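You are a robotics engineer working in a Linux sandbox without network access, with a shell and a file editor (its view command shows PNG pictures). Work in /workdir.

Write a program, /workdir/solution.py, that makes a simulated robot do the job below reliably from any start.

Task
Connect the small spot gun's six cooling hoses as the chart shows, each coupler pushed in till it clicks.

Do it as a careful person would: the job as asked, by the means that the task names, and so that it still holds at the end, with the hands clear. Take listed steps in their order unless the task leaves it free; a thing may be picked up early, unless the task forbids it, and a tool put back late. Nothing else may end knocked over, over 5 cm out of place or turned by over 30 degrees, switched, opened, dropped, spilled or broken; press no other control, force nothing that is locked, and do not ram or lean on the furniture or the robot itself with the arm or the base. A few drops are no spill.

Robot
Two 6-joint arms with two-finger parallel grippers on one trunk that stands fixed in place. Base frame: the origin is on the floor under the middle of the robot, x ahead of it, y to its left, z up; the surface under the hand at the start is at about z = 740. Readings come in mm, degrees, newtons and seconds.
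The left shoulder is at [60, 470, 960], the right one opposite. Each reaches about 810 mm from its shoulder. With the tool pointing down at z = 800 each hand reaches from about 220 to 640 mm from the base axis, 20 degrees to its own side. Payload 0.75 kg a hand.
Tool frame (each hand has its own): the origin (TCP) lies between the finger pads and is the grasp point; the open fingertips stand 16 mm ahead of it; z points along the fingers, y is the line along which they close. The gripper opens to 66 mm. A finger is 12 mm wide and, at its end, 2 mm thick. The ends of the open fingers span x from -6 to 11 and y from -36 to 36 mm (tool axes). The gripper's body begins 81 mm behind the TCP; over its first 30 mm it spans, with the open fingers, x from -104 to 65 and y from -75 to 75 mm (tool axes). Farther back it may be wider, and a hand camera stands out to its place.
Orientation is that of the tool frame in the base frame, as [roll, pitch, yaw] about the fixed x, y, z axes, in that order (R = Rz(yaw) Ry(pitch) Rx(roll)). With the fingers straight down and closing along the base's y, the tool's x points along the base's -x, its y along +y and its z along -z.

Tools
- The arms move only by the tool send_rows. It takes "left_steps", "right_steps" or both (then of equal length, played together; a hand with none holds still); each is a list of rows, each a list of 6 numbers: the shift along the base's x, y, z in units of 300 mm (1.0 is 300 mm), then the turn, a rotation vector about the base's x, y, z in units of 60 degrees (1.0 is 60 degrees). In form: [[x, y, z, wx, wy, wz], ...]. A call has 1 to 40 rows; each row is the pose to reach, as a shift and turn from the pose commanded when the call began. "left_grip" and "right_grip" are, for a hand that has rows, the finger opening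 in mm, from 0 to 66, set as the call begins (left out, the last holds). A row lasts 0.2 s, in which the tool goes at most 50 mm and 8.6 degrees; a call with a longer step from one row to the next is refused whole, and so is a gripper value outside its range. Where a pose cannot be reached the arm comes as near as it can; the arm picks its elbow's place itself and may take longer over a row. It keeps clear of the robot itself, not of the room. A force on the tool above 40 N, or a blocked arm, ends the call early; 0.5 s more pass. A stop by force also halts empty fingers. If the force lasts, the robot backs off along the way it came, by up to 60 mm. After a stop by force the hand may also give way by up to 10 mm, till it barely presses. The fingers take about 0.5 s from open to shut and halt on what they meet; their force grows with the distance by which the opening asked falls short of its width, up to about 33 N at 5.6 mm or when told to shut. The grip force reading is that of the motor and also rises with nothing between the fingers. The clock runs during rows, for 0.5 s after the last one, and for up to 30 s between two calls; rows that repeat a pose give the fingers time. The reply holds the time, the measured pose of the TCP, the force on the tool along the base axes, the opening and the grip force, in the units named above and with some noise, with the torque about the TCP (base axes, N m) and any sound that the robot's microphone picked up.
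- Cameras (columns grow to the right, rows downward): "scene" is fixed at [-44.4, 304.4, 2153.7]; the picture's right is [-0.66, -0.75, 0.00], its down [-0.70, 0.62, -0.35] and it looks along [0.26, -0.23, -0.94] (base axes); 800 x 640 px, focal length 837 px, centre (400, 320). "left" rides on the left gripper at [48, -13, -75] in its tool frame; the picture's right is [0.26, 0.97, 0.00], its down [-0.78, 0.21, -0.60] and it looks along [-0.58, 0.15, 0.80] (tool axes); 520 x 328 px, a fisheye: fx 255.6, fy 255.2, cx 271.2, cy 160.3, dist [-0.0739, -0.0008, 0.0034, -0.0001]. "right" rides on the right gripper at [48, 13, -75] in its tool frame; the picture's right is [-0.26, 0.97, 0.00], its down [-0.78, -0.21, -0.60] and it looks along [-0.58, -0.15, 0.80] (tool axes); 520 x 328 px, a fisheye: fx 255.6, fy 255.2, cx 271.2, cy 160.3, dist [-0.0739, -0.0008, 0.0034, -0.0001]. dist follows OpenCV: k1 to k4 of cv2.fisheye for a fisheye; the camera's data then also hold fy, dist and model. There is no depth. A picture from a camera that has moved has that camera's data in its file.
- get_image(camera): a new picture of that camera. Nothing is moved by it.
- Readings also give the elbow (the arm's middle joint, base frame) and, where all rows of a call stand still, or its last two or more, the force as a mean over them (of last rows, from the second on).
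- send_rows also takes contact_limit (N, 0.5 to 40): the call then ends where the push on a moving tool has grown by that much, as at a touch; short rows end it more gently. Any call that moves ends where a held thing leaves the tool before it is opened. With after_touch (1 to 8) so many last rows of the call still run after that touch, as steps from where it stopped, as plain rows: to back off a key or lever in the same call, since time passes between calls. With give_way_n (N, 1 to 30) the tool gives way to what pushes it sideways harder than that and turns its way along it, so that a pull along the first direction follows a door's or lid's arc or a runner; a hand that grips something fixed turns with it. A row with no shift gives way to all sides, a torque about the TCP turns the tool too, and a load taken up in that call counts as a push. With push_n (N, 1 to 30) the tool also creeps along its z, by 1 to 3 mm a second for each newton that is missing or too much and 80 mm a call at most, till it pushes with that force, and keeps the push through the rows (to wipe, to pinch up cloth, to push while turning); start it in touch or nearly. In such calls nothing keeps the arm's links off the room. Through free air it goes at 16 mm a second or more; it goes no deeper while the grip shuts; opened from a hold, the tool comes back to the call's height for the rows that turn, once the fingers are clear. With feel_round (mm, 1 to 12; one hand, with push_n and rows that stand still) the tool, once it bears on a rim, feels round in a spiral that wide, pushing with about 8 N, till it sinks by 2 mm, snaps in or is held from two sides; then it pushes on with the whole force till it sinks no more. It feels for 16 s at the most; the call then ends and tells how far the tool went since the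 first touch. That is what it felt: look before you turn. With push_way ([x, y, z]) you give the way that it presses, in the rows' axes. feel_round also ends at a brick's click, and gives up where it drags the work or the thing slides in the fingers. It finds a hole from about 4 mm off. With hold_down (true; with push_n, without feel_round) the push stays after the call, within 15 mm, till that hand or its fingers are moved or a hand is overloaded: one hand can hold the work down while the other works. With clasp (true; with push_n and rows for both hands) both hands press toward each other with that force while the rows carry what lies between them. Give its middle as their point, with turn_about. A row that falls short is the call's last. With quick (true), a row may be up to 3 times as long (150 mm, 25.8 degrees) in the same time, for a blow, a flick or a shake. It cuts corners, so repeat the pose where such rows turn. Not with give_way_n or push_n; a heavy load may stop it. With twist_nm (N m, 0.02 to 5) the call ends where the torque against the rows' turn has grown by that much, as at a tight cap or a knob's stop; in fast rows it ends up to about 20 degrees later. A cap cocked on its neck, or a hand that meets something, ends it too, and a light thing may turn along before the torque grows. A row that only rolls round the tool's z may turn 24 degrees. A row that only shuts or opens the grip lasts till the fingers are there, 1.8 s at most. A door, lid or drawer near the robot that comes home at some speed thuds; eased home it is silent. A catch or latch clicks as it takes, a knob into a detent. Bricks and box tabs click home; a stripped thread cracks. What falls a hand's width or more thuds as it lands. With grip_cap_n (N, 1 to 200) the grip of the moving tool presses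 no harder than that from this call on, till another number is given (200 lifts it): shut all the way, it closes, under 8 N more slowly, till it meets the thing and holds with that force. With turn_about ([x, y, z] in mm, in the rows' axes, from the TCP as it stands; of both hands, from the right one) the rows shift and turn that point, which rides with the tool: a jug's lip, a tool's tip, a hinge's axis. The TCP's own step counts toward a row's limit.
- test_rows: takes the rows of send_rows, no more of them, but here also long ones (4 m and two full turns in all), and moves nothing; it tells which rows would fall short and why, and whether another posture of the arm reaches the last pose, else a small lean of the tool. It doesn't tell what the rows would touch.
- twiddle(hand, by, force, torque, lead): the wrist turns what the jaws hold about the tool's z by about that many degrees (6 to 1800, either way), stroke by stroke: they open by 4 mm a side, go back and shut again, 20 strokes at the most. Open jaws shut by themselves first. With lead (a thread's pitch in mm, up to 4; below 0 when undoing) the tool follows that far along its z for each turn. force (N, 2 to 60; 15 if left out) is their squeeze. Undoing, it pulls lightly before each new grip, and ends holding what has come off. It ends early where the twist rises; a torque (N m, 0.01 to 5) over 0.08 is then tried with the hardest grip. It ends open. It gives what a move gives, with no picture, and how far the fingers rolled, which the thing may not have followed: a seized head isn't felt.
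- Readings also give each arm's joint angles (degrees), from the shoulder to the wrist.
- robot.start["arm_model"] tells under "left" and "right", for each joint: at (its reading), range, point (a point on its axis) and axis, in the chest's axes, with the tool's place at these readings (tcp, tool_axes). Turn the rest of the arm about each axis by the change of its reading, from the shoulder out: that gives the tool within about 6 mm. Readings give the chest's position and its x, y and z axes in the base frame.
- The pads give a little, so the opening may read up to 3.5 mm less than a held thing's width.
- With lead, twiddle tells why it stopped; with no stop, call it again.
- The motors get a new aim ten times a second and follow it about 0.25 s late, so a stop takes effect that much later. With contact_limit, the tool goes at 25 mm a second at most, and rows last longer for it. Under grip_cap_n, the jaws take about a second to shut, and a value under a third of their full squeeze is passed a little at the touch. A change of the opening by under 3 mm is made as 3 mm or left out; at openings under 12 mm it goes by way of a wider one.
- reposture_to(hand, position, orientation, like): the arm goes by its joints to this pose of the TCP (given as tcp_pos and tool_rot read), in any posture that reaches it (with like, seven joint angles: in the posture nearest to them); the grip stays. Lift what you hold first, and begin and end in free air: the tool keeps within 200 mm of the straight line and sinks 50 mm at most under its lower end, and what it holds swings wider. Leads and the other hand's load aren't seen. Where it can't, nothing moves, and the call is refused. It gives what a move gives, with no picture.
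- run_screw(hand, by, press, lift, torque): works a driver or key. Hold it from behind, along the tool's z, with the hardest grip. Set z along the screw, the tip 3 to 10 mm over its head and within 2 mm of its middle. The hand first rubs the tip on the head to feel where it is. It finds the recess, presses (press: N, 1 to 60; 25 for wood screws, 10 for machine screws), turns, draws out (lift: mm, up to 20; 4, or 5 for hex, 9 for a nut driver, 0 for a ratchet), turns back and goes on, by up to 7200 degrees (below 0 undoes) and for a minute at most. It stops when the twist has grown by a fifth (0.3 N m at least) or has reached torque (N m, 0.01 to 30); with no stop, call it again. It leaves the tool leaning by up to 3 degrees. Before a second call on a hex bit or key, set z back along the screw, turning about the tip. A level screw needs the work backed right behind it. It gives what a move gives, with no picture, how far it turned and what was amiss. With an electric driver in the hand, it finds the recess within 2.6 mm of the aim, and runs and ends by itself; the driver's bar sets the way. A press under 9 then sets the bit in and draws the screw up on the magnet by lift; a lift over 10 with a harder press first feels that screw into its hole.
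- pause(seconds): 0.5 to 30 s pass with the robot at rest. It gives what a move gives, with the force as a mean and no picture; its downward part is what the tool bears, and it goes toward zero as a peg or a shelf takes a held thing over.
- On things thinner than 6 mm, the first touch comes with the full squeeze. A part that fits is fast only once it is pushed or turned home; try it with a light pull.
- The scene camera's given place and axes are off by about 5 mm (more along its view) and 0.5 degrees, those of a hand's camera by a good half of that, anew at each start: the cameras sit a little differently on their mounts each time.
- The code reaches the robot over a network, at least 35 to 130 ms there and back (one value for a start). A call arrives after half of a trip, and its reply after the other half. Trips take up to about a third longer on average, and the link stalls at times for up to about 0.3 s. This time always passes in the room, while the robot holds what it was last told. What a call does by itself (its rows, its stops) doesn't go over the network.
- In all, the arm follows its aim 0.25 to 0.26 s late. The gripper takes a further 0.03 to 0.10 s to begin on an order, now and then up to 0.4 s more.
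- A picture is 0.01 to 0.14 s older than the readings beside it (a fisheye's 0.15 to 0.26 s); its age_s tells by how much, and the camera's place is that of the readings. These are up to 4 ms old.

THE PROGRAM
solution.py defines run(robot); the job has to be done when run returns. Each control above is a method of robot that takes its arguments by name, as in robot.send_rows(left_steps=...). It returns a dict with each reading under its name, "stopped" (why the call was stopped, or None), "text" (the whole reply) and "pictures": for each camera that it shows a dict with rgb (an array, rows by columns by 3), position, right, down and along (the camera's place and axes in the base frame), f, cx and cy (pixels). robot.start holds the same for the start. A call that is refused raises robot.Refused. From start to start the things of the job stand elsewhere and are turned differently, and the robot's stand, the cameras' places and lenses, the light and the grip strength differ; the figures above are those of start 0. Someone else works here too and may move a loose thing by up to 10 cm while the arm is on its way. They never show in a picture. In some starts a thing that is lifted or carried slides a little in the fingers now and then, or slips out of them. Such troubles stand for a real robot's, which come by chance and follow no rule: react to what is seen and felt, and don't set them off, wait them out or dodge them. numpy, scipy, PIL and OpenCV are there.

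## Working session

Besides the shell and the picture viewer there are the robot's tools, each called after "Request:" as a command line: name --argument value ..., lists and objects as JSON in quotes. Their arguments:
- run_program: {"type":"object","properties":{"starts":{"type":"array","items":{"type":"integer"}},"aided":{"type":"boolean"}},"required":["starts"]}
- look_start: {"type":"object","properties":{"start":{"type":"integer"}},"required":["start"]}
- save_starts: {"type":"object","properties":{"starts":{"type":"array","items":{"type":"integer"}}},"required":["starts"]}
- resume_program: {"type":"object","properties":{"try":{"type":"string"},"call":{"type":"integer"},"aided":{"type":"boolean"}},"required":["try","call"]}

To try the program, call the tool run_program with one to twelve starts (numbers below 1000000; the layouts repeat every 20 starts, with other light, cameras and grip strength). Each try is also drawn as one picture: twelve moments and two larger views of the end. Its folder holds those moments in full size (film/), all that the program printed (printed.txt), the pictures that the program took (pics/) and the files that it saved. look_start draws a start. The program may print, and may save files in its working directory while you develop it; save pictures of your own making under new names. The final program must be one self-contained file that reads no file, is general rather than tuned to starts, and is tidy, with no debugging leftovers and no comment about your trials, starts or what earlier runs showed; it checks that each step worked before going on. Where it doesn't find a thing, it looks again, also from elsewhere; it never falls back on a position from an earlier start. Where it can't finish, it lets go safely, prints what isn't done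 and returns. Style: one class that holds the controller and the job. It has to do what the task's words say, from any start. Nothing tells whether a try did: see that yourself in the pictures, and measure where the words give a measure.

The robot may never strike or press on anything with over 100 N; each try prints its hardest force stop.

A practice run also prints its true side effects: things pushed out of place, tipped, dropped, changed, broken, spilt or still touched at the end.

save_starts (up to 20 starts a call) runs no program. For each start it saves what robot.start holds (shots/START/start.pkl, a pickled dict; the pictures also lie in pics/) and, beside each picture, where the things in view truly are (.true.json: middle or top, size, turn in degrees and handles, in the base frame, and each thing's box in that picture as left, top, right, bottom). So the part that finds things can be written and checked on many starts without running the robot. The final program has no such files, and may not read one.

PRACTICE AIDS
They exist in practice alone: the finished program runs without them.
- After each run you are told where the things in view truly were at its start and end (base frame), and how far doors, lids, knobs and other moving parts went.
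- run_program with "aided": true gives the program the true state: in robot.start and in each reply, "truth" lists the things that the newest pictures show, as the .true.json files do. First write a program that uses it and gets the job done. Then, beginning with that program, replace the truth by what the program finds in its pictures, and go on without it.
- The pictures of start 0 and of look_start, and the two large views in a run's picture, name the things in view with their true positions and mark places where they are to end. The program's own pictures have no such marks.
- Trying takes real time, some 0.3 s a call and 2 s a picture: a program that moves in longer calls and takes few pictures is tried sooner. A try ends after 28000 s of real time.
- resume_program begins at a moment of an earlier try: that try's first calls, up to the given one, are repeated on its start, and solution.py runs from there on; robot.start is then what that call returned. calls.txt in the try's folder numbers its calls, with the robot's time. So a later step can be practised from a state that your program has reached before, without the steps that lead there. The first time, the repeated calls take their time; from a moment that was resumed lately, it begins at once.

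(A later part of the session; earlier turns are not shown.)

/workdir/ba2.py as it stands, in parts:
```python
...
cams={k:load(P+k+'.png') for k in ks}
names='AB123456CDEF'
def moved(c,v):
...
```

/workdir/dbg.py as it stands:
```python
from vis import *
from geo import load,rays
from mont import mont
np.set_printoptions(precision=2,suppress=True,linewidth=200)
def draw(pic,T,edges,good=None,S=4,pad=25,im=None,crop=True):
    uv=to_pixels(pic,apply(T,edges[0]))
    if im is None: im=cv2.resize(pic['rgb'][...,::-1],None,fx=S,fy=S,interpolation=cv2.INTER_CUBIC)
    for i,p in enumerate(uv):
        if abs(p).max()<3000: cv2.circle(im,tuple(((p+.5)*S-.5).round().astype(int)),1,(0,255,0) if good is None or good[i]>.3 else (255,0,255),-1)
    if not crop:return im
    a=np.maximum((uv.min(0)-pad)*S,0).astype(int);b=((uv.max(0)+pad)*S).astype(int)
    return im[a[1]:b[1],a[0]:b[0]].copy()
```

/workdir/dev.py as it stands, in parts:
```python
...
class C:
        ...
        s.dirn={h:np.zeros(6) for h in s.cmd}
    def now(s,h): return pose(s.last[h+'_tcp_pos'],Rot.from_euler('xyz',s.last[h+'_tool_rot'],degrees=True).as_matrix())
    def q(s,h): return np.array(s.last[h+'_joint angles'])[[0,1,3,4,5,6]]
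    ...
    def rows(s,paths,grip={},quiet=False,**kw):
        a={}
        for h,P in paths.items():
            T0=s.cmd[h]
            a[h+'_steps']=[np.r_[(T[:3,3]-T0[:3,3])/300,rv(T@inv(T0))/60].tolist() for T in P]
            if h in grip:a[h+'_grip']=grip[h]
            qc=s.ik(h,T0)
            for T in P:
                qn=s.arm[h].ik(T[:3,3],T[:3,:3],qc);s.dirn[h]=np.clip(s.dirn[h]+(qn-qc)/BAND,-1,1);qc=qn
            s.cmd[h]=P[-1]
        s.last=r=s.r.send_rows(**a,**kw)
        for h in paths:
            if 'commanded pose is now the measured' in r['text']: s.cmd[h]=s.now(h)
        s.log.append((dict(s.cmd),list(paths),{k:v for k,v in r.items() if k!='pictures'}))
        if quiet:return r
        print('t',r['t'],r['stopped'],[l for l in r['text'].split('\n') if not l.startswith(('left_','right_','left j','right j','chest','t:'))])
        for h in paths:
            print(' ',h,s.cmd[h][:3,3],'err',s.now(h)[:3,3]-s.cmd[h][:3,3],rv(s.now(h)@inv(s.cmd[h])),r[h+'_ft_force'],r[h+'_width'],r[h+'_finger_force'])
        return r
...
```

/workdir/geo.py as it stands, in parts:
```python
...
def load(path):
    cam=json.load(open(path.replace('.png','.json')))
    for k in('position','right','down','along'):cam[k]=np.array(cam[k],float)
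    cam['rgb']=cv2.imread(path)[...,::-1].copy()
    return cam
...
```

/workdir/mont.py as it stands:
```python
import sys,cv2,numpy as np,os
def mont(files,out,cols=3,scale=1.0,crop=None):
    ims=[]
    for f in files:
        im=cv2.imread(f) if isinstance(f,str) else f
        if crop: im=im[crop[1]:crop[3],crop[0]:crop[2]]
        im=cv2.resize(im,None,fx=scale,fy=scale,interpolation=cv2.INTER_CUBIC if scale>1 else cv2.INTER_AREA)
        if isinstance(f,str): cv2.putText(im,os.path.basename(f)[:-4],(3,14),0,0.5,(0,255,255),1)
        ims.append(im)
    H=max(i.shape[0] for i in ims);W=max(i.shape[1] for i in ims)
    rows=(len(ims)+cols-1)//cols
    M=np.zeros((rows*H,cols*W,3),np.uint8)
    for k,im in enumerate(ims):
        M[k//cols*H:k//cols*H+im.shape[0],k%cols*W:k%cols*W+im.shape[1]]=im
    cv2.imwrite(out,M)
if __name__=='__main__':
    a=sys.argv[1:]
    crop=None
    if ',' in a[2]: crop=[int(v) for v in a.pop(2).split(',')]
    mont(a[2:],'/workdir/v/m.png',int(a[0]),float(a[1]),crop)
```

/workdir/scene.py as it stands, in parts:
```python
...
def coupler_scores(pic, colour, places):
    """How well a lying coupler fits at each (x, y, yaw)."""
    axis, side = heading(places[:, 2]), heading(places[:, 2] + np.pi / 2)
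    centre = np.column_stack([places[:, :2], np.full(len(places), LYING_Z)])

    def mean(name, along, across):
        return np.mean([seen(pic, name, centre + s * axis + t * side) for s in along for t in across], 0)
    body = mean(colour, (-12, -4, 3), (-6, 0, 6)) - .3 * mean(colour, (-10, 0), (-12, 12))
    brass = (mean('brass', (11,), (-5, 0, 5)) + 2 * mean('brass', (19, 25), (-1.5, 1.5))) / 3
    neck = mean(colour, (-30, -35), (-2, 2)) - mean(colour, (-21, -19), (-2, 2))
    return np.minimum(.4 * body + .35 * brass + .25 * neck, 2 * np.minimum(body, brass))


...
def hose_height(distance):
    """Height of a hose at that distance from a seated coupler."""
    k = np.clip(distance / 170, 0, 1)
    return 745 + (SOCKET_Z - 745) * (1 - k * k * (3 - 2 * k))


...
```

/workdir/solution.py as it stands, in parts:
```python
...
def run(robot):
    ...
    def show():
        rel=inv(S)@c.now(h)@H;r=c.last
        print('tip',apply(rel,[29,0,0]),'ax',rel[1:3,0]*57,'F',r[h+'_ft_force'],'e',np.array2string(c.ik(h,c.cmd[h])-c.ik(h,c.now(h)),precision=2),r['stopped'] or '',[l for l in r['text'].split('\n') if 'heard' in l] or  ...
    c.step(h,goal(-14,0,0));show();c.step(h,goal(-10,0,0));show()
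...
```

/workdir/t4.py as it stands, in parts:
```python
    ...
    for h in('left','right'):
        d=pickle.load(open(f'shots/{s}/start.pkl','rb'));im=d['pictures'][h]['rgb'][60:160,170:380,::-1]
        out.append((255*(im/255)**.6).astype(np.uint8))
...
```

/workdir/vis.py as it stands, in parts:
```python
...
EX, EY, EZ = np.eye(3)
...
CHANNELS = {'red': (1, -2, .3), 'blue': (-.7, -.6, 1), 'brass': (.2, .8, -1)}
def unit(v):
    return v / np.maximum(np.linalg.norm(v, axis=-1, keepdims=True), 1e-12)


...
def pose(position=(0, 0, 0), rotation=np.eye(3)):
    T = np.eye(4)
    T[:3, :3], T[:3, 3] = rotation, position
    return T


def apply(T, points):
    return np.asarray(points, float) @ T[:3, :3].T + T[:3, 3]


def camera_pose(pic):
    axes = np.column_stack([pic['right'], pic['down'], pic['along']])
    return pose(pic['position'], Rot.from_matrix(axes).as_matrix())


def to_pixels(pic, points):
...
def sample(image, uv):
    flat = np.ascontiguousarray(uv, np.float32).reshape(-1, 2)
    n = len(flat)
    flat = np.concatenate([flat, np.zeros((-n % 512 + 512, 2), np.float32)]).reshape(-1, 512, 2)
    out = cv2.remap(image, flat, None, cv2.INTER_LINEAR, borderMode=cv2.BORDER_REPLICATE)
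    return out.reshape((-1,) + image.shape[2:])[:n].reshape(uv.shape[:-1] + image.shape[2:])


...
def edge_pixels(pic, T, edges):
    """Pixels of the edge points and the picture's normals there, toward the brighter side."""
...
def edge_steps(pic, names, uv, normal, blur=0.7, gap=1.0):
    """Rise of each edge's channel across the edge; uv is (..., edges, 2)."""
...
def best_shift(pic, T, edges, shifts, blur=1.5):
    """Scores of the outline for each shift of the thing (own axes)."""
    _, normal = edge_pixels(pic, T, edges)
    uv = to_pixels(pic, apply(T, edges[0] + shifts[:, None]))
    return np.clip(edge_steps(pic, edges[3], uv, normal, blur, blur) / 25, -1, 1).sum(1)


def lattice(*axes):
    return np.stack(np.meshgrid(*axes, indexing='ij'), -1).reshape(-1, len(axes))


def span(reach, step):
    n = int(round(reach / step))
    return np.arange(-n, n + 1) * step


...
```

View /workdir/v/m.png

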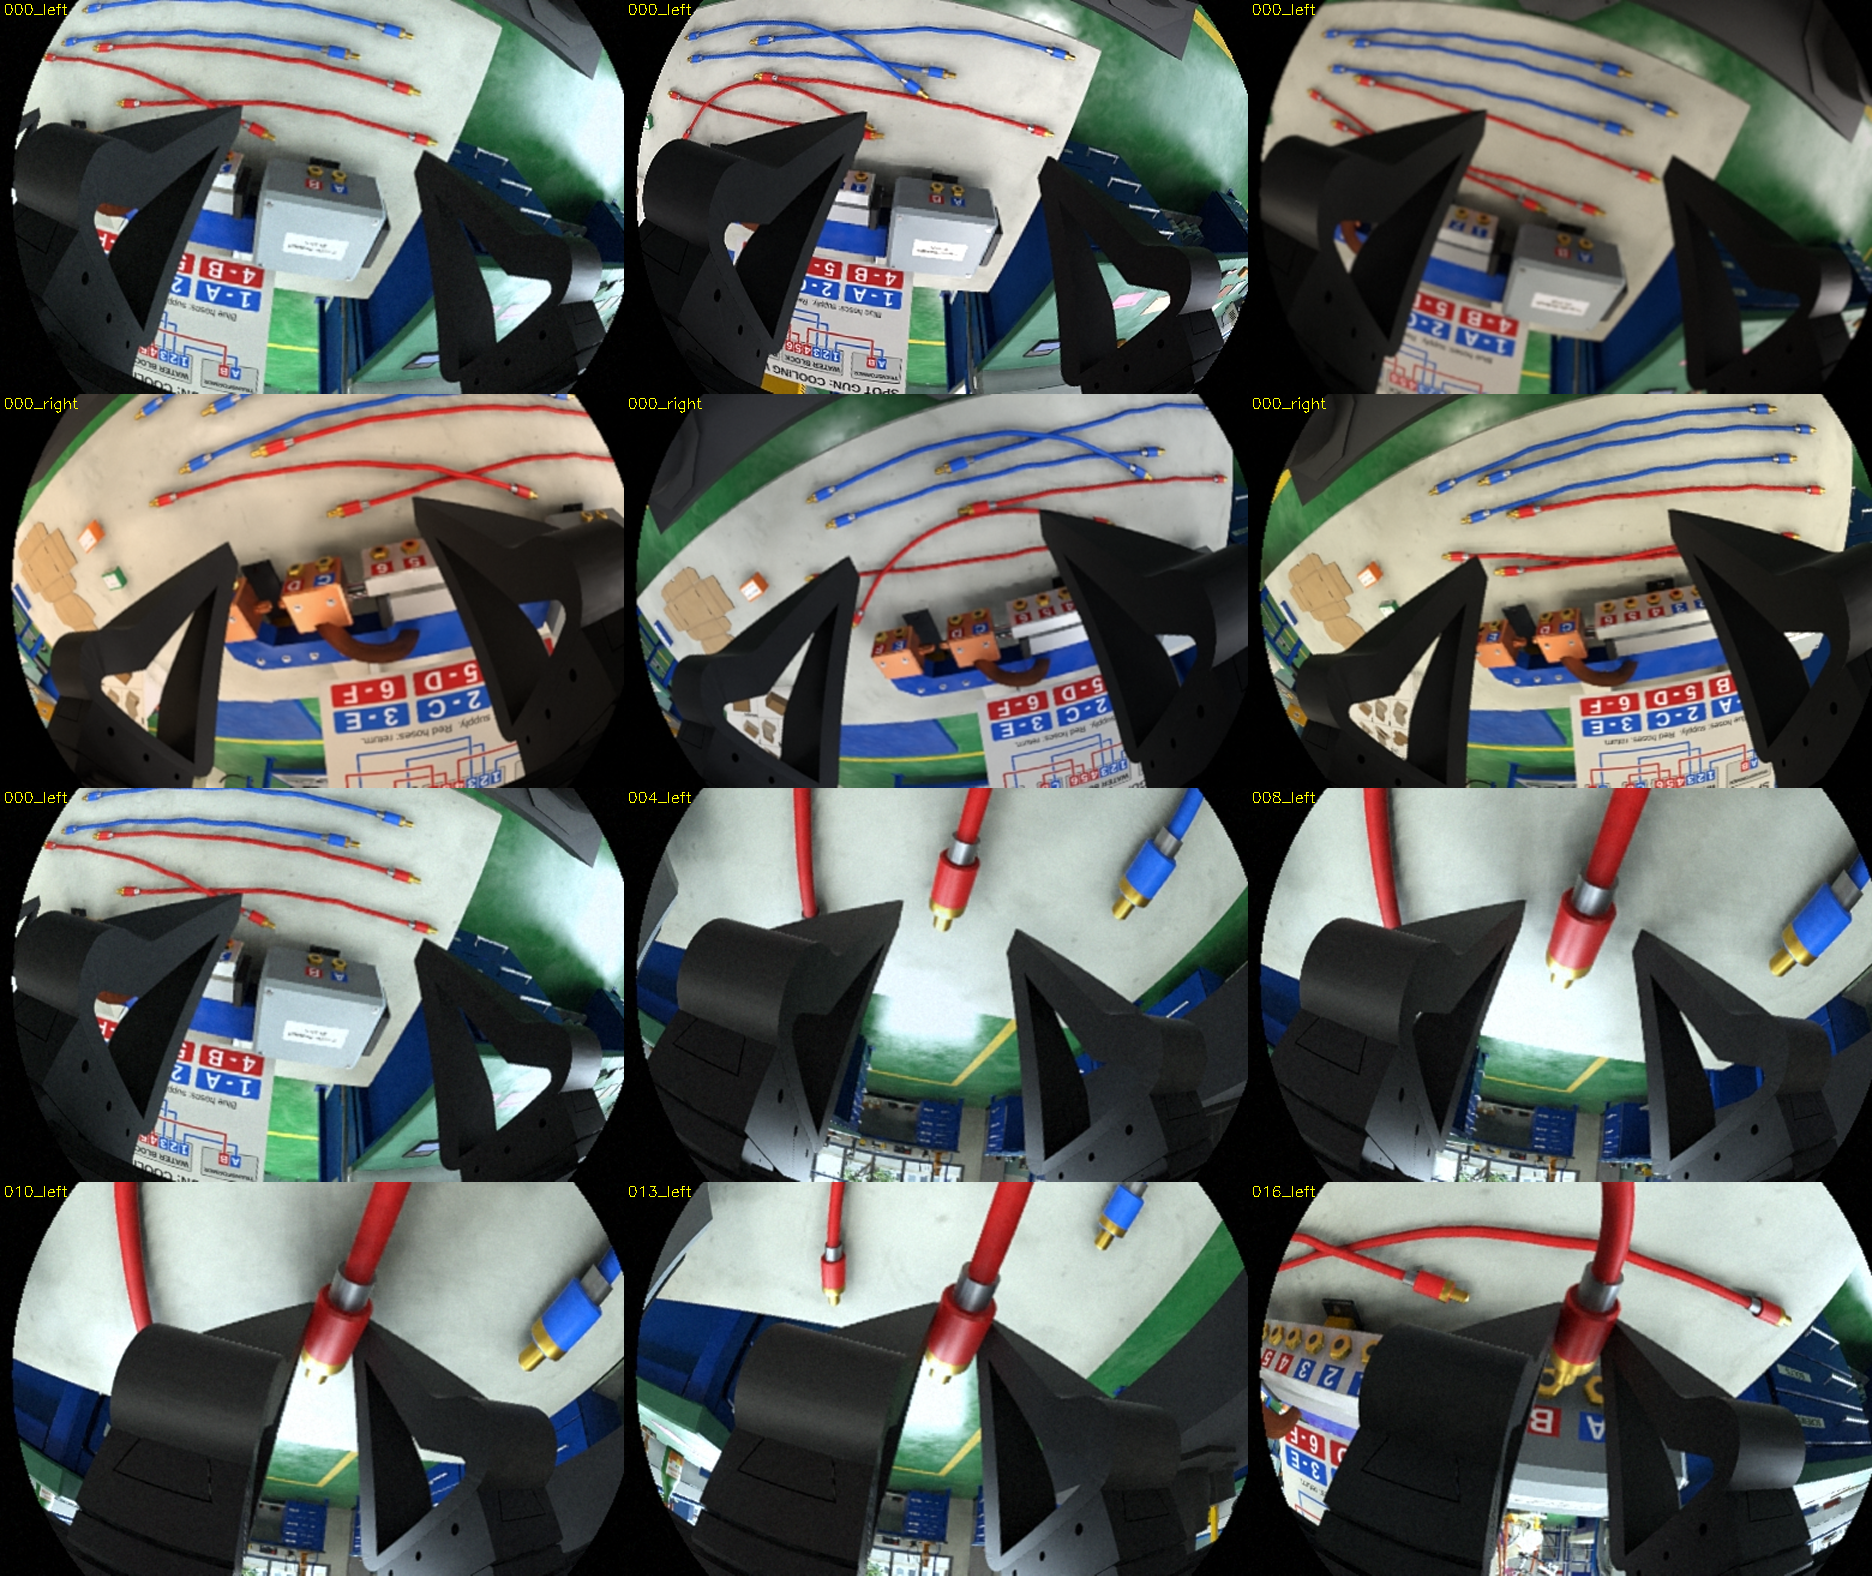

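```bash
cd /workdir; cat runs/006_start0/calls.txt | head -30; cat > t7.py <<'E'
import vis
from vis import *
from geo import load
from dbg import draw
from mont import mont
import pickle
from scipy.optimize import least_squares
inv=np.linalg.inv
np.set_printoptions(precision=2,suppress=True,linewidth=200)
vis.CHANNELS['light']=(.33,.33,.33)
def edges(m,w):
    A,B,C,D=m.reshape(4,3);P=[];Al=[];Br=[]
    for s in(-1,1):
        f=np.array([1,s,1]);o=EY*s*w/2
        for a,b,n,br in((A,C,10,[1,0,1]),(A,B,5,[0,-1,1]),(B,D,10,[-1,-1,0])):
            for k in np.linspace(.15,.85 if n==5 else 1,n):
                P.append((a+k*(b-a))*f+o);Al.append(unit(b-a)*f);Br.append(unit(np.array(br,float))*f)
    Al=np.array(Al);Br=np.array(Br)
    return np.array(P),Al,Br,np.array(['light']*len(P))
data=[]
def tcp(st,h): return pose(st[h+'_tcp_pos'],Rot.from_euler('xyz',st[h+'_tool_rot'],degrees=True).as_matrix())
for s in range(20):
    st=pickle.load(open(f'shots/{s}/start.pkl','rb'))
    for h in('left','right'):
        p=load(f'shots/{s}/pics/000_{h}.png');data.append([p,inv(camera_pose(p))@tcp(st,h),st[h+'_width'],len(data)])
for n,w in(('004',40),('008',40)):
    data.append([load(f'runs/006_start0/pics/{n}_left.png'),data[0][1],w,0])
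m=np.array([8,0,16, -1.2,0,14.5, 17,10,0, -2,0,-10.])
ims=[]
for d in(data[0],data[1],data[-2],data[10],data[11],data[22]):
    p,T,w,_=d;e=edges(m,w)
    sh=lattice(span(8,1),span(8,1),span(8,1));sc=best_shift(p,T,e,sh);print(sh[sc.argmax()],sc.max())
    ims.append(draw(p,T@pose(sh[sc.argmax()]),e,S=2,pad=40))
mont(ims,'v/a.png',3,1)
E
python3 t7.py
```

```text
1 2.2 s send_rows
2 5.7 s send_rows
3 5.8 s get_image
4 7.0 s send_rows
5 8.0 s send_rows
6 9.0 s send_rows
7 9.0 s get_image
8 10.6 s send_rows
9 10.7 s get_image
10 12.1 s send_rows
11 12.2 s get_image
12 12.2 s get_image
13 15.8 s send_rows
14 15.9 s get_image
15 16.0 s get_image
16 17.2 s send_rows
17 17.2 s get_image
18 20.2 s send_rows
19 20.3 s get_image
[-2  1  8] 41.228687
[ 0 -2  4] 35.85857
[-3  1  8] 41.457367
[-4  2  8] 38.622856
[-3 -2  2] 39.660892
[-3  1  5] 44.684372
```

View /workdir/v/a.png

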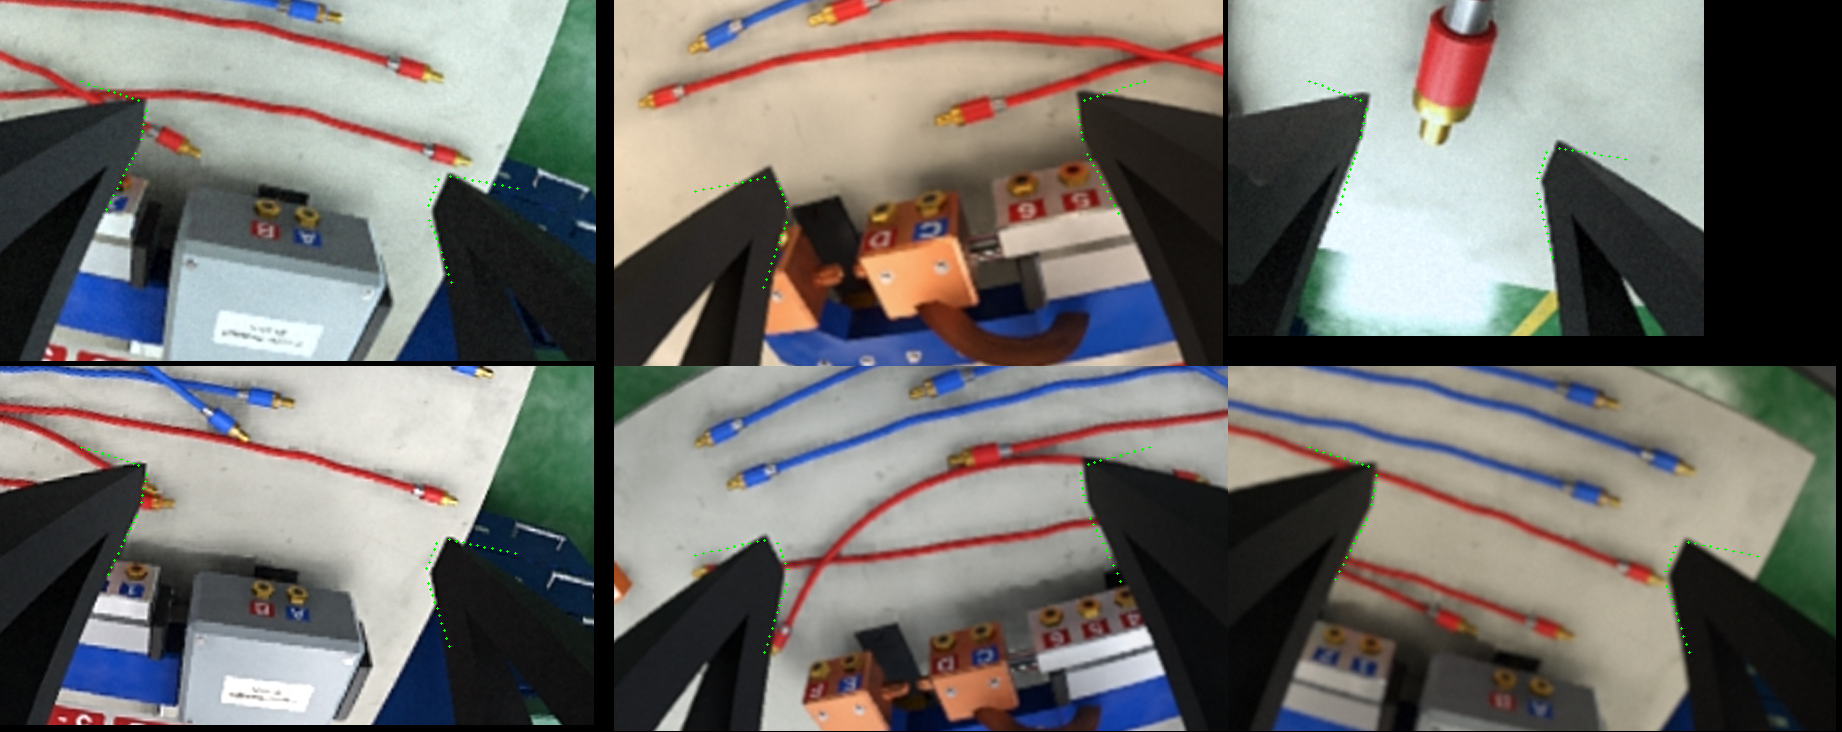

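```bash
cd /workdir; python3 - <<'E'
s=open('t7.py').read()
s=s[:s.index("m=np.array")]+'''
m=np.array([7,0,20, -2.2,0,18.5, 10,10,2, -3,0,-6.]);m0=m.copy()
sh=lattice(span(6,1),span(5,1),span(8,1))
X=np.array([sh[best_shift(p,T,edges(m,w),sh).argmax()] for p,T,w,_ in data[:40]],float)
for reach in(4,3,2,2,1.5,1.5):
    obs=[]
    for p,T,w,k in data:
        e=edges(m,w);uv,n=edge_pixels(p,T@pose(X[k]),e);off=np.arange(-reach,reach+.1,.125)
        st=edge_steps(p,e[3],uv+off[:,None,None]*n,n);j=st.argmax(0)
        obs.append((uv+off[j,None]*n,n,(st.max(0)>30)*(j>0)*(j<len(off)-1)*(4 if w<50 else 1)))
    def res(v):
        m=v[:12];X=v[12:].reshape(-1,3);r=[(m-m0)*.02,X.mean(0)*5]
        for (p,T,w,k),(uv,n,g) in zip(data,obs):
            r.append(((to_pixels(p,apply(T@pose(X[k]),edges(m,w)[0]))-uv)*n).sum(1)*g)
        return np.concatenate(r)
    o=least_squares(res,np.r_[m,X.ravel()],loss='soft_l1',f_scale=.4,max_nfev=8);m=o.x[:12];X=o.x[12:].reshape(-1,3)
    print(m.reshape(4,3).tolist(),np.sqrt((o.fun**2).mean()))
print(X.reshape(20,6));print(X.std(0))
print(np.array([inv(T@pose(X[k]))[:3,3] for p,T,w,k in data[:40]]).reshape(20,6))
ims=[draw(p,T@pose(X[k]),edges(m,w),S=2,pad=40) for p,T,w,k in [data[i] for i in(0,1,-2,10,11,22)]]
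mont(ims,'v/a.png',3,1)
'''
open('t7.py','w').write(s)
E
time python3 t7.py
```

```text
[[8.23469500769094, 0.3585200958998647, 18.38022691614284], [-1.4987988309996982, 0.014344571627635305, 17.28830765339595], [10.694675150658027, 10.154711779462088, 2.1970330135278022], [-9.100352464926328, 2.5183427409882637, -5.857997833205551]] 1.0462061587371183
[[8.171929808725453, 0.6274570542076323, 18.72116695905536], [-1.8133752540718384, 0.19341409123040365, 17.655701532470122], [10.583614316111671, 10.530022246850203, 2.414019851696109], [-10.181742582420823, 2.5119358651299994, -5.512326686681003]] 0.6367101835948489
[[8.18732144706579, 0.8439861594188145, 19.474709209294645], [-1.9010526978673425, 0.4217290878987204, 18.400026207763286], [10.621466137959384, 10.187223021341946, 3.7266639311462315], [-11.119012131756268, 2.98245969647754, -7.3206004184130045]] 0.5634871842833892
[[8.321788860260654, 0.7641132791939086, 19.26740367349651], [-1.7574551748582603, 0.3080505133864731, 18.116189241184767], [10.981458449734582, 11.086771923832995, 1.9532388613557767], [-7.9195800295788175, 2.1485270686391056, 1.0049363748013749]] 0.5670467898416561
[[8.197605175908652, 0.8537955223145447, 19.519282764529002], [-1.9176433349684523, 0.42641634398938183, 18.41842152002407], [9.93486509265638, 8.102506658398633, 7.919469368306378], [-11.003599129347046, 3.1253619547940428, -6.5795334937387056]] 0.5379288620817133
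[[8.262451066070875, 0.8093691435204716, 19.388380666541572], [-1.7142532033434812, 0.3066594751141898, 18.100277858906303], [9.985679097928426, 9.081713407025479, 6.8368490355113645], [-8.682728400561498, 2.2883465925349253, -0.8842309681535465]] 0.5563977403953295
[[-0.33  1.5   3.41  2.06 -1.98  2.04]
 [ 2.38 -0.65 -3.49  1.13 -0.07 -2.05]
 [-0.36 -2.53  6.24  0.67 -2.36  0.39]
 [ 0.51 -1.82 -3.41  2.39 -1.4  -0.28]
 [ 1.28  0.26  4.9  -0.44 -3.85 -2.6 ]
 [-2.58  2.6   3.81 -0.78 -1.94 -2.62]
 [-4.42 -0.39 -0.18  0.05 -1.61 -3.28]
 [ 3.01 -2.02 -2.05  2.29  2.7   1.39]
 [ 2.75 -1.02 -8.66 -3.29 -1.83 -3.54]
 [-3.14  0.56  6.61  1.09  0.32 -2.3 ]
 [-3.46 -2.49  8.17  4.85 -5.01 -5.79]
 [-1.47  1.35  0.71 -1.47 -1.69 -3.02]
 [ 3.07  0.73 -2.76  2.04  0.24 -2.33]
 [-2.33 -4.01  4.24  0.75  1.26 -2.11]
 [-2.75 -1.33 -1.1   0.28  1.68  4.28]
 [-1.31 -1.64 -0.38  2.    0.42 -2.36]
 [ 2.13 -2.3   1.32 -1.04 -3.85  0.87]
 [-1.55 -0.43 -1.86 -6.09 -0.66  4.45]
 [ 1.81 -1.27 -1.18  0.   -3.46  4.14]
 [-2.29  1.45  0.55  2.57 -0.98 -0.14]]
[2.36 1.82 3.55]
[[ 48.62 -14.65 -77.28  47.64  14.15 -76.84]
 [ 46.07 -12.33 -70.68  48.2   12.15 -72.18]
 [ 49.07 -10.4  -80.04  47.43  14.03 -74.74]
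 [ 47.68 -11.35 -70.45  46.8   13.42 -74.09]
 [ 47.71 -13.3  -78.67  50.23  16.86 -71.7 ]
 [ 51.19 -15.79 -77.37  50.5   14.73 -71.6 ]
 [ 52.12 -12.64 -73.53  48.07  13.34 -70.91]
 [ 45.57 -10.87 -71.63  46.77  10.88 -75.7 ]
 [ 45.37 -11.78 -65.39  50.95  14.04 -70.8 ]
 [ 51.76 -12.77 -80.52  46.93  13.73 -72.19]
 [ 51.68 -10.58 -82.15  43.41  16.91 -68.69]
 [ 49.43 -14.49 -74.58  50.44  13.12 -71.33]
 [ 45.33 -13.1  -71.    46.02  14.13 -72.1 ]
 [ 50.75  -8.55 -77.91  48.05  12.58 -72.28]
 [ 50.88 -11.18 -73.11  48.41  11.05 -77.96]
 [ 49.51 -11.49 -73.7   46.53  11.49 -72.15]
 [ 45.96 -10.94 -74.9   50.38  15.89 -75.3 ]
 [ 49.72 -11.9  -72.01  53.78  14.17 -78.97]
 [ 46.01 -11.44 -72.74  47.19  15.48 -78.23]
 [ 50.97 -14.24 -74.39  46.72  14.52 -74.34]]
real	2m30.634s
user	2m32.739s
sys	0m0.302s
```

View /workdir/v/a.png

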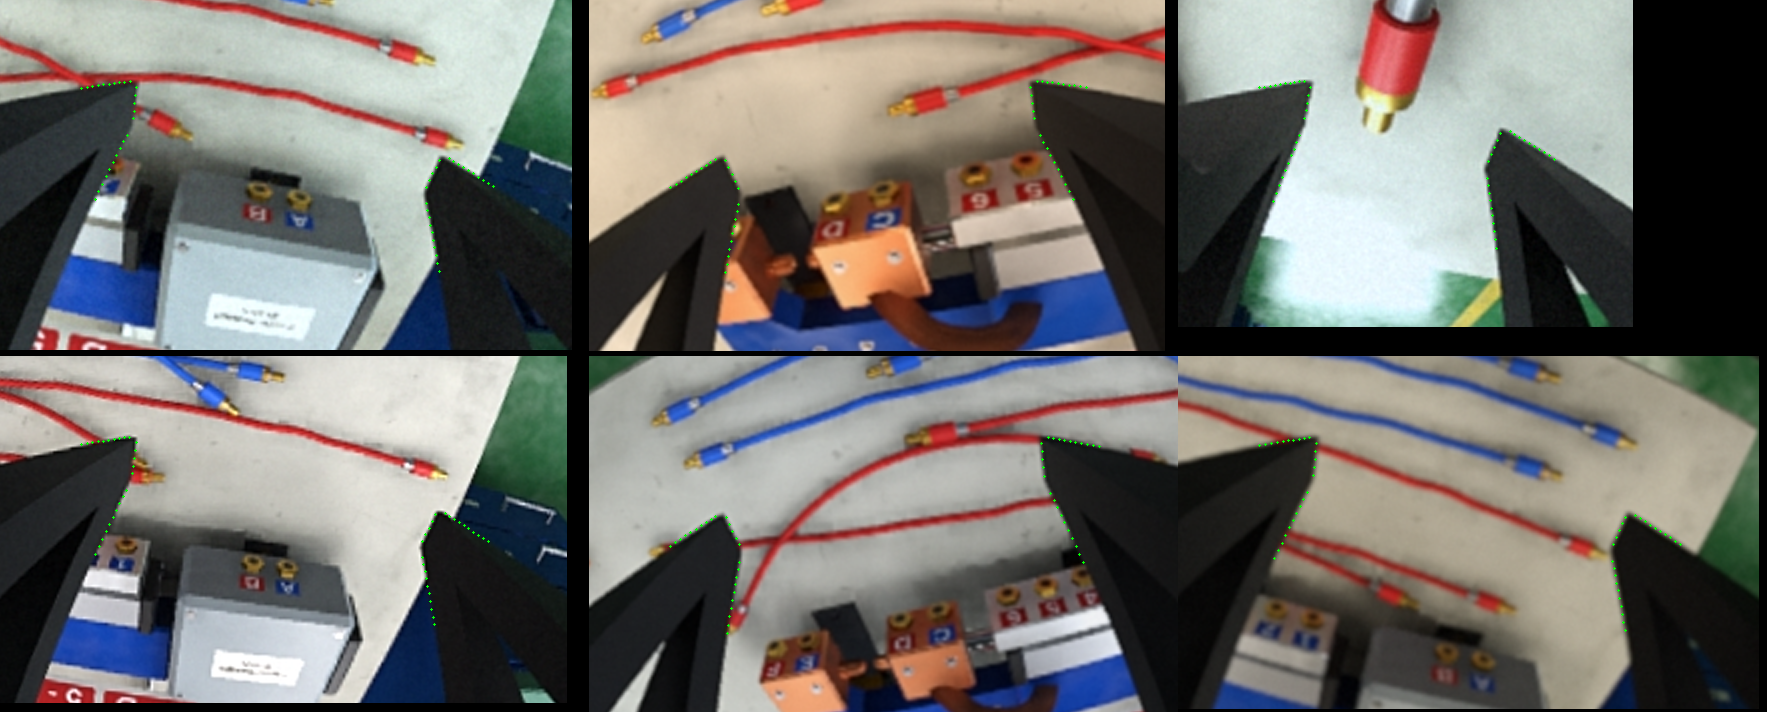

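```bash
cd /workdir; cat > t8.py <<'E'
from scene import *
from geo import load
import pickle
np.set_printoptions(precision=1,suppress=True,linewidth=200)
L1,L2,L3=305.9,300,200
K=np.array([[0,0,1.],[0,1,0],[-1,0,0]]).T
K=np.column_stack([EZ,EY,-EX])
def joints(S,T):
    d=T[...,:3,3]-L3*T[...,:3,2]-S;D=np.linalg.norm(d,axis=-1)
    az=np.arctan2(d[...,1],d[...,0]);el=np.arcsin(d[...,2]/D)
    a1=el+np.arccos(np.clip((L1**2+D**2-L2**2)/(2*L1*D),-1,1));a2=el-np.arccos(np.clip((L2**2+D**2-L1**2)/(2*L2*D),-1,1))
    F=Rot.from_euler('ZY',np.stack([az,-a2],-1))
    w=(F.inv()*Rot.from_matrix(T[...,:3,:3]@K)).as_euler('XYX')
    return np.degrees(np.concatenate([np.stack([az,a1,a1-a2],-1),w],-1))
Gs=pickle.load(open('Gs.pkl','rb'))
for s in range(20):
    st=pickle.load(open(f'shots/{s}/start.pkl','rb'))
    o=[]
    for h in('left','right')[:2 if s<3 else 0]:
        m=st['arm_model'][h];S=np.array(st['chest position'])+m['point'][1]
        T=pose(st[h+'_tcp_pos'],Rot.from_euler('xyz',st[h+'_tool_rot'],degrees=True).as_matrix())
        print(h,S,np.array(m['point'][0]),joints(S,T),np.array(st[h+'_joint angles']))
    p=load(f'shots/{s}/pics/000_scene.png');G=Gs[s]
    def prof(pts): return sample(p['rgb'].astype(np.float32),to_pixels(p,apply(np.linalg.inv(camera_pose(p)),pts))).min(-1)
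    xs=np.arange(100,330,2.);v=np.percentile(prof(lattice(xs,np.arange(-450,450,10.),[740])).reshape(len(xs),-1),75,axis=1);xe=xs[(v>.8*v.max()).argmax()]
    ys=np.arange(640,380,-2.);v=np.percentile(prof(lattice(np.arange(260,700,10.),ys,[740])).reshape(-1,len(ys)),75,axis=0);ye=ys[(v>.8*v.max()).argmax()]
    print(s,st['chest position'],G[:2,3],'edge',xe,ye,'rel',xe-G[0,3],ye-G[1,3])
print(m['range'])
E
python3 t8.py; cat runs/009_start0/printed.txt | tail -25
```

```text
left [ 60.  470.  960.1] [ 60. 470. -48.] [-49.5  76.1  69.8   0.1  96.9 -49.5] [49.5  2.6  0.  81.1  0.  96.9 49.4]
right [  60.  -470.   960.1] [  60.  -470.   -48.1] [53.3 55.7 54.7 -0.1 91.9 53.1] [53.3 23.   0.  65.9  0.  91.9 53.1]
0 [-0.0, 0.0, 960.1] [470.5  88. ] edge 178.0 446.0 rel -292.5 358.0
left [ 60.1 470.  959.9] [ 60. 470. -48.] [-40.6  71.2  76.8  -0.   85.  -40.6] [40.6  7.6  0.  88.1  0.1 85.  40.5]
right [  60.1 -470.   959.9] [  60.  -470.   -48.1] [53.4 55.  53.4 -0.  92.4 53.3] [53.4 23.8  0.  64.8  0.  92.3 53.2]
1 [0.1, -0.0, 959.9] [495.5  94.5] edge 198.0 454.0 rel -297.5 359.5
left [ 60.  470.1 960.1] [ 60. 470. -48.] [-59.7  69.4  62.4  -0.   97.8 -59.7] [59.7  9.3  0.  73.6  0.1 97.8 59.6]
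right [  60.  -469.9  960.1] [  60.  -470.   -48.1] [51.8 62.7 65.   0.1 88.3 51.6] [51.8 16.2  0.  76.1  0.1 88.3 51.6]
2 [-0.0, 0.1, 960.1] [498.   38.5] edge 206.0 398.0 rel -292.0 359.5
3 [-0.0, -0.2, 959.9] [495.5  92. ] edge 200.0 448.0 rel -295.5 356.0
4 [-0.0, -0.1, 959.9] [492.5  99. ] edge 192.0 460.0 rel -300.5 361.0
5 [0.1, -0.0, 960.2] [532.  139.5] edge 234.0 494.0 rel -298.0 354.5
6 [-0.1, 0.0, 960.0] [484. 101.] edge 186.0 464.0 rel -298.0 363.0
7 [0.3, 0.1, 960.0] [488.5  90. ] edge 190.0 448.0 rel -298.5 358.0
8 [0.0, -0.1, 960.0] [542.5 206. ] edge 246.0 564.0 rel -296.5 358.0
9 [0.0, -0.0, 960.1] [484.5  93. ] edge 188.0 450.0 rel -296.5 357.0
10 [-0.1, -0.0, 959.9] [497.  189.5] edge 196.0 550.0 rel -301.0 360.5
11 [0.1, -0.0, 959.9] [532.   40.5] edge 234.0 400.0 rel -298.0 359.5
12 [-0.1, -0.0, 959.9] [482. 146.] edge 186.0 504.0 rel -296.0 358.0
13 [0.1, 0.0, 960.1] [534.5 144. ] edge 234.0 502.0 rel -300.5 358.0
14 [0.1, -0.1, 960.0] [488.  79.] edge 200.0 438.0 rel -288.0 359.0
15 [0.2, 0.2, 960.1] [481.   87.5] edge 184.0 448.0 rel -297.0 360.5
16 [0.1, 0.2, 960.0] [500.  90.] edge 202.0 450.0 rel -298.0 360.0
17 [-0.1, -0.1, 960.0] [492.5  88.5] edge 194.0 448.0 rel -298.5 359.5
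18 [0.1, -0.1, 960.1] [479.5  88.5] edge 182.0 446.0 rel -297.5 357.5
19 [0.0, -0.0, 960.1] [545.5 139. ] edge 248.0 494.0 rel -297.5 355.0
[[-175.0, 175.0], [-104.0, 70.0], [0.0, 0.0], [2.0, 178.0], [-175.0, 175.0], [-105.0, 126.0], [-175.0, 175.0]]
  H [ 2.1  1.8 15.6] [-54.3   0.2  17.5] 0.75 G [491.1  96.9 798.6] [-0.8  1.   2.4] 95.0 tip [-29.1  -0.4   6. ] axis [56.9 -2.3  3.3]
t 21.4 None []
  left [450.2 223.5 813. ] err [-0.5 -0.4  0.7] [-0.2 -0.2 -0.3] [-10.9, 7.3, 2.0] 15.5 33.2
   nudge [ 0.5  0.4 -0.7] [0.2 0.2 0.3]
  H [ 2.4  1.9 15.1] [-54.1   0.3  17.8] 0.68 G [490.6  95.5 798.6] [-0.7  1.   2.3] 71.0 tip [-4.5  1.   0.3] axis [57.   0.2 -0.6]
t 38.9 stopped in row 10 (left hand): the force on the tool passed its limit at 40 N (the readings are from after the stop); the commanded pose is now the measured one ['the left tool went since the first touch: [10.5, -0.2, -1.9]', 'heard: snap', 'stops so far: 1, the hardest at 40 N', 'stopped in row 10 (left hand): the force on the tool passed its limit at 40 N (the readings are from after the stop); the commanded pose is now the measured one']
  left [472.1 221.6 811.1] err [0. 0. 0.] [-0.  0.  0.] [4.8, -4.0, 5.2] 15.5 33.2
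[472.1 221.6 811.1]
  H [ 3.2  2.  15.3] [-55.9  -1.2  11.2] 0.61 G [491.1  94.7 798.2] [-0.7  1.   2.3] 29.0 tip [15.5 -0.5  0.3] axis [56.9 -0.6  3.2]
  H [ 3.   1.9 15.5] [-56.   -1.5  10.4] 0.58 G [490.9  94.6 798.7] [-0.9  0.9  2.3] 28.0 tip [15.9 -0.6  0.4] axis [56.9 -1.   3.9]
```

```bash
cd /workdir; cat > main.py <<'E'
"""Connects the spot gun's six cooling hoses as its chart shows.

The scene camera finds the gun and traces the hoses. One coupler at a time is then picked up and
pushed into its socket, guided by the camera of the hand that holds it. Lengths are in mm, angles in
degrees, and poses are 4 x 4 matrices in the base frame.
"""
import itertools
from collections import namedtuple

import cv2
import numpy as np
from numpy.linalg import inv, norm
from scipy.spatial.distance import cdist
from scipy.spatial.transform import Rotation as Rot

EX, EY, EZ = np.eye(3)
HANDS = ('left', 'right')

# The chart: the two sockets of each hose, the left one first.
CHART = {'blue': ['A1', '2C', '3E'], 'red': ['B4', '5D', '6F']}
COLOUR = {name: colour for colour, pairs in CHART.items() for name in ''.join(pairs)}
PARTNER = {a: b for pairs in CHART.values() for pair in pairs for a, b in (pair, pair[::-1])}

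# The gun's frame lies in the mouth of socket 1, with x into the socket and z up.
SOCKET_Y = dict(zip('AB123456CDEF', (166, 130, 0, -36, -72, -108, -144, -180, -245, -281, -374, -410)))
BORE_RADIUS, LABEL = 4.9, np.array([7.5, 0, 25.2])
GUN_BLOCKS = [((2, 130), (45, 256), (-60, 80)), ((2, 130), (-430, 45), (-60, 42)), ((70, 130), (-430, 45), (42, 85))]
TABLE_EDGE_X, TABLE_EDGE_Y = -297, 359
TABLE_Z, HOSE_Z, LYING_Z, SOCKET_Z, CARRY_Z, TRAVEL_Z = 740, 744.5, 748.5, 802, 852, 930

# A coupler's frame lies in the middle of its body, with x toward its tip. Parts: from, to, radius, surface.
NOTHING, TINT, BRASS, STEEL = range(4)
COUPLER = [(-31, -25, 4.5, TINT), (-25, -15, 5.6, STEEL), (-15, 7, 8.5, TINT), (7, 14, 8.5, BRASS),
           (14, 15, 8.2, TINT), (15, 29, 4.0, BRASS)]
TIP, SEATED, STUB, HOSE_LENGTH, TRACE_STEP = 29, -15, 27, 446, 5

# A finger's end as its camera sees it, and the room that the gripper takes up (tool frame, y from the opening).
FINGER_RIDGE, FINGER_TIP, FINGER_HEEL, FINGER_BACK = np.array(
    [[10.0, 9.1, 6.8], [8.3, .8, 19.4], [-1.7, .3, 18.1], [-8.7, 2.3, -.9]])
GRIPPER_BOXES = np.array([[(-4, 9), (-40, 4), (12, 19.4)], [(-9, 11), (-40, 12), (-2, 12)],
                          [(-15, 20), (-40, 22), (-20, -2)], [(-25, 45), (-40, 36), (-62, -20)],
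                          [(-40, 70), (-40, 62), (-200, -62)], [(-104, 0), (-40, 15), (-200, -81)]])
LOOK_OPENING, GRASP_OPENING = 44, 26

UPPER_ARM, FOREARM, HAND_LENGTH = 305.9, 300, 200
TOOL_IN_WRIST = np.column_stack([-EZ, EY, EX])
DEAD_BAND = np.array([.14, 1.0, .33, .1, .22, .1])

CHANNELS = {'red': (1, -2, .3), 'blue': (-.7, -.6, 1), 'brass': (.2, .8, -1), 'light': (.33, .33, .33)}

End = namedtuple('End', 'pose score socket')
Hose = namedtuple('Hose', 'colour path ends')
Edges = namedtuple('Edges', 'points along brighter channels')
Grasp = namedtuple('Grasp', 'cost hand colour thing behind held way_out')
Plan = namedtuple('Plan', 'cost grasp socket goal')


# Geometry

def unit(v):
    return v / np.maximum(norm(v, axis=-1, keepdims=True), 1e-12)


def turn(rotvec):
    return Rot.from_rotvec(rotvec, degrees=True).as_matrix()


def rotvec(R):
    return Rot.from_matrix(R[..., :3, :3]).as_rotvec(degrees=True)


def pose(position=(0, 0, 0), rotation=np.eye(3)):
    T = np.tile(np.eye(4), np.shape(position)[:-1] + (1, 1))
    T[..., :3, :3], T[..., :3, 3] = rotation, position
    return T


def level_pose(position, yaw):
    return pose(position, turn(yaw * EZ))


def apply(T, points):
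    return np.asarray(points, float) @ T[:3, :3].T + T[:3, 3]


def heading(yaw, pitch=0):
    yaw, pitch = np.broadcast_arrays(np.radians(yaw), np.radians(pitch))
    return np.stack([np.cos(yaw) * np.cos(pitch), np.sin(yaw) * np.cos(pitch), np.sin(pitch)], -1)


def bearing(v):
    return np.degrees(np.arctan2(v[..., 1], v[..., 0]))


def wrap(angle):
    return (angle + 180) % 360 - 180


def lattice(*axes):
    return np.stack(np.meshgrid(*axes, indexing='ij'), -1).reshape(-1, len(axes)).astype(float)


def span(reach, step):
    return np.arange(-round(reach / step), round(reach / step) + 1) * step


# Arms

def joints_at(shoulder, T):
    """Waist, upper arm, elbow and the three wrist angles that put the tool at T."""
    wrist = T[..., :3, 3] - HAND_LENGTH * T[..., :3, 2] - shoulder
    reach = norm(wrist, axis=-1)
    slope = np.degrees(np.arcsin(wrist[..., 2] / reach))
    up, down = (np.degrees(np.arccos(np.clip((a * a + reach ** 2 - b * b) / (2 * a * reach), -1, 1)))
                for a, b in ((UPPER_ARM, FOREARM), (FOREARM, UPPER_ARM)))
    forearm = Rot.from_euler('ZY', np.stack([bearing(wrist), down - slope], -1), degrees=True)
    hand = (forearm.inv() * Rot.from_matrix(T[..., :3, :3] @ TOOL_IN_WRIST.T)).as_euler('XYX', degrees=True)
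    return np.concatenate([np.stack([bearing(wrist), slope + up, up + down], -1), hand], -1)


def tool_at(shoulder, q):
    waist, upper, lower = q[..., 0], q[..., 1], q[..., 1] - q[..., 2]
    forearm = Rot.from_euler('ZY', np.stack([waist, -lower], -1), degrees=True)
    R = (forearm * Rot.from_euler('XYX', q[..., 3:], degrees=True)).as_matrix() @ TOOL_IN_WRIST
    wrist = shoulder + UPPER_ARM * heading(waist, upper) + FOREARM * heading(waist, lower)
    return pose(wrist + HAND_LENGTH * R[..., 2], R)


def tool_yaw(shoulder, T):
    """The tool's yaw, counted through the range of the wrist."""
    waist = bearing(T[:3, 3] - HAND_LENGTH * T[:3, 2] - shoulder)
    return waist + wrap(bearing(T[:3, 1]) - 90 - waist)


def route(shoulder, poses, stride=28):
    """Closely spaced tool poses on the straight lines from the first pose through the others."""
    legs = []
    for A, B in zip(poses, poses[1:]):
        spin = (tool_yaw(shoulder, B) - tool_yaw(shoulder, A)) * EZ
        rest, shift = rotvec(turn(-spin) @ B[:3, :3] @ A[:3, :3].T), (B - A)[:3, 3]
        count = int(max(norm(shift) / stride, (norm(spin) + norm(rest)) / 5)) + 1
        k = np.arange(1, count + 1)[:, None] / count
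        legs.append(pose(A[:3, 3] + k * shift, turn(k * spin) @ turn(k * rest) @ A[:3, :3]))
    return np.concatenate(legs)


def strain(shoulder, poses):
    """Cost of going through the poses: it grows near the arm's limits and is infinite beyond them."""
    q = joints_at(shoulder, route(shoulder, poses))
    lift, elbow, pitch = q[:, 1].min(), q[:, 2].min(), q[:, 4].min()
    if (lift < 10.5 or elbow < 20 or pitch < 10 or (abs(q) > [120, 175, 160, 120, 121, 168]).any()
            or (abs(np.diff(q, axis=0)) > 40).any()):
        return np.inf
    return .4 * max(40 - elbow, 0) + .3 * max(25 - pitch, 0)


def holding(tilt, radius=8.5):
    """Pose of the tool in the frame of the thing that it holds, leaning back over the hose by tilt."""
    R = turn(-tilt * EY) @ np.diag([-1, 1, -1])
    return pose([-4.5, 0, -7.3 if radius > 5 else -5] - R @ (FINGER_TIP * [1, 0, 1]), R)


def hovering(tool):
    return tool @ pose([12, 0, -50])


def raised(T, height):
    return pose([T[0, 3], T[1, 3], max(T[2, 3], height)], T[:3, :3])


def clearance(tool, opening, balls):
    """Least distance between the gripper and the balls (x, y, z, radius)."""
    p = apply(inv(tool), balls[:, :3])
    p[:, 1] = abs(p[:, 1]) - opening / 2
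    out = np.maximum(GRIPPER_BOXES[..., 0] - p[:, None], p[:, None] - GRIPPER_BOXES[..., 1])
    distance = norm(np.maximum(out, 0), axis=-1) + np.minimum(out.max(-1), 0)
    return (distance.min(1) - balls[:, 3]).min(initial=np.inf)


# Pictures

def pixels(pic, points):
    x, y, z = np.moveaxis((points - pic['position']) @ np.transpose([pic['right'], pic['down'], pic['along']]), -1, 0)
    if pic.get('model') == 'fisheye':
        r = np.maximum(np.hypot(x, y), 1e-9)
        t = np.arctan2(r, z)
        scale = t * np.polyval([*pic['dist'][::-1], 1], t * t) / r
    else:
        scale = 1 / np.maximum(z, 1e-6)
    return np.stack([pic['f'] * x * scale + pic['cx'], pic.get('fy', pic['f']) * y * scale + pic['cy']], -1)


def in_picture(pic, uv):
    return ((uv > 1) & (uv < np.array(pic['rgb'].shape[1::-1]) - 2)).all(-1)


def sample(image, uv):
    flat = uv.reshape(-1, 2).astype(np.float32)
    padded = np.concatenate([flat, np.zeros((512 - len(flat) % 512, 2), np.float32)]).reshape(-1, 512, 2)
    values = cv2.remap(image, padded, None, cv2.INTER_LINEAR, borderMode=cv2.BORDER_REPLICATE)
    return values.reshape((-1,) + image.shape[2:])[:len(flat)].reshape(uv.shape[:-1] + image.shape[2:])


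def colour_maps(pic):
    """How red, blue, brassy and dark each pixel is (0 to 1), with the table taken as white."""
    if 'maps' not in pic:
        rgb = pic['rgb'].astype(np.float32)
        uv = pixels(pic, lattice(np.arange(200, 520, 5), np.arange(-500, 500, 5), [TABLE_Z]))
        table = sample(rgb, uv[in_picture(pic, uv)])
        white = np.median(table[table.min(1) >= .7 * np.percentile(table.min(1), 85)], 0)
        r, g, b = np.moveaxis(rgb / white, -1, 0)
        maps = dict(red=(r - g - abs(g - b)) / .65, blue=(b - np.maximum(r, g)) / .52,
                    brass=(np.minimum(r, g) - b - np.maximum(r - g - .25, 0)) / .35,
                    dark=(.45 - np.maximum.reduce([r, g, b])) / .1)
        pic['maps'] = {name: np.clip(m, 0, 1) for name, m in maps.items()}
    return pic['maps']


def seen(pic, name, points):
    """A colour map's values where the picture shows these points."""
    uv = pixels(pic, points)
    return sample(colour_maps(pic)[name], uv) * in_picture(pic, uv)


# The scene camera's view

def find_gun(pic):
    """Pose of the gun by its row of sockets and labels, and how well these fit."""
    def scores(places):
        total = 0
        for name, offset in SOCKET_Y.items():
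            at = np.column_stack([places[:, :2], np.full(len(places), SOCKET_Z)]) + offset * heading(places[:, 2] + 90)
            for shift, weight in (((0, -7, 0), 1), ((0, 7, 0), 1), ((3, 0, 10), 1), ((0, 0, -8), 1),
                                  ((0, -18, 0), -2), ((0, 18, 0), -2)):
                total = total + weight * seen(pic, 'brass', at + shift)
            total = total + sum(seen(pic, COLOUR[name], at + LABEL + side * EY) for side in (-8, 8))
        return total / (4 * len(SOCKET_Y))

    coarse = lattice(np.arange(400, 660, 4), np.arange(-100, 350, 4), span(9, 1.5))
    fine = coarse[scores(coarse).argmax()] + lattice(span(5, .5), span(4, .5), span(1.5, .25))
    score = scores(fine)
    x, y, yaw = fine[score.argmax()]
    return level_pose([x, y, SOCKET_Z], yaw), score.max()


def socket_pose(gun, name):
    return gun @ pose(SOCKET_Y[name] * EY)


def blank_gun(pic, gun):
    """Clears the gun out of the colour maps, and adds maps of all that may hide a hose."""
    maps = colour_maps(pic)
    cover = np.zeros_like(maps['red'])
    for ys, top in (((45, 250), 80), ((-428, 45), 42)):
        corners = pixels(pic, apply(gun, np.vstack([lattice([0], ys, [-12]), lattice([8, 400], ys, [-20, top])])))
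        cv2.fillConvexPoly(cover, cv2.convexHull(corners.round().astype(np.int32)), 1)
    for name in ('red', 'blue', 'brass'):
        maps[name] *= 1 - cover
    for colour, other in itertools.permutations(CHART):
        maps['over ' + colour] = cv2.dilate(np.maximum.reduce([cover, maps[other], maps['brass'], maps['dark']]),
                                            np.ones((3, 3)))


def coupler_scores(pic, colour, places):
    """How well a lying coupler fits at each (x, y, yaw)."""
    centre = np.column_stack([places[:, :2], np.full(len(places), LYING_Z)])
    axis, side = heading(places[:, 2]), heading(places[:, 2] + 90)

    def mean(name, along, across):
        return np.mean([seen(pic, name, centre + s * axis + t * side) for s in along for t in across], 0)

    body = mean(colour, (-12, -4, 3), (-6, 0, 6)) - .3 * mean(colour, (-10, 0), (-12, 12))
    brass = (mean('brass', (11,), (-5, 0, 5)) + 2 * mean('brass', (19, 25), (-1.5, 1.5))) / 3
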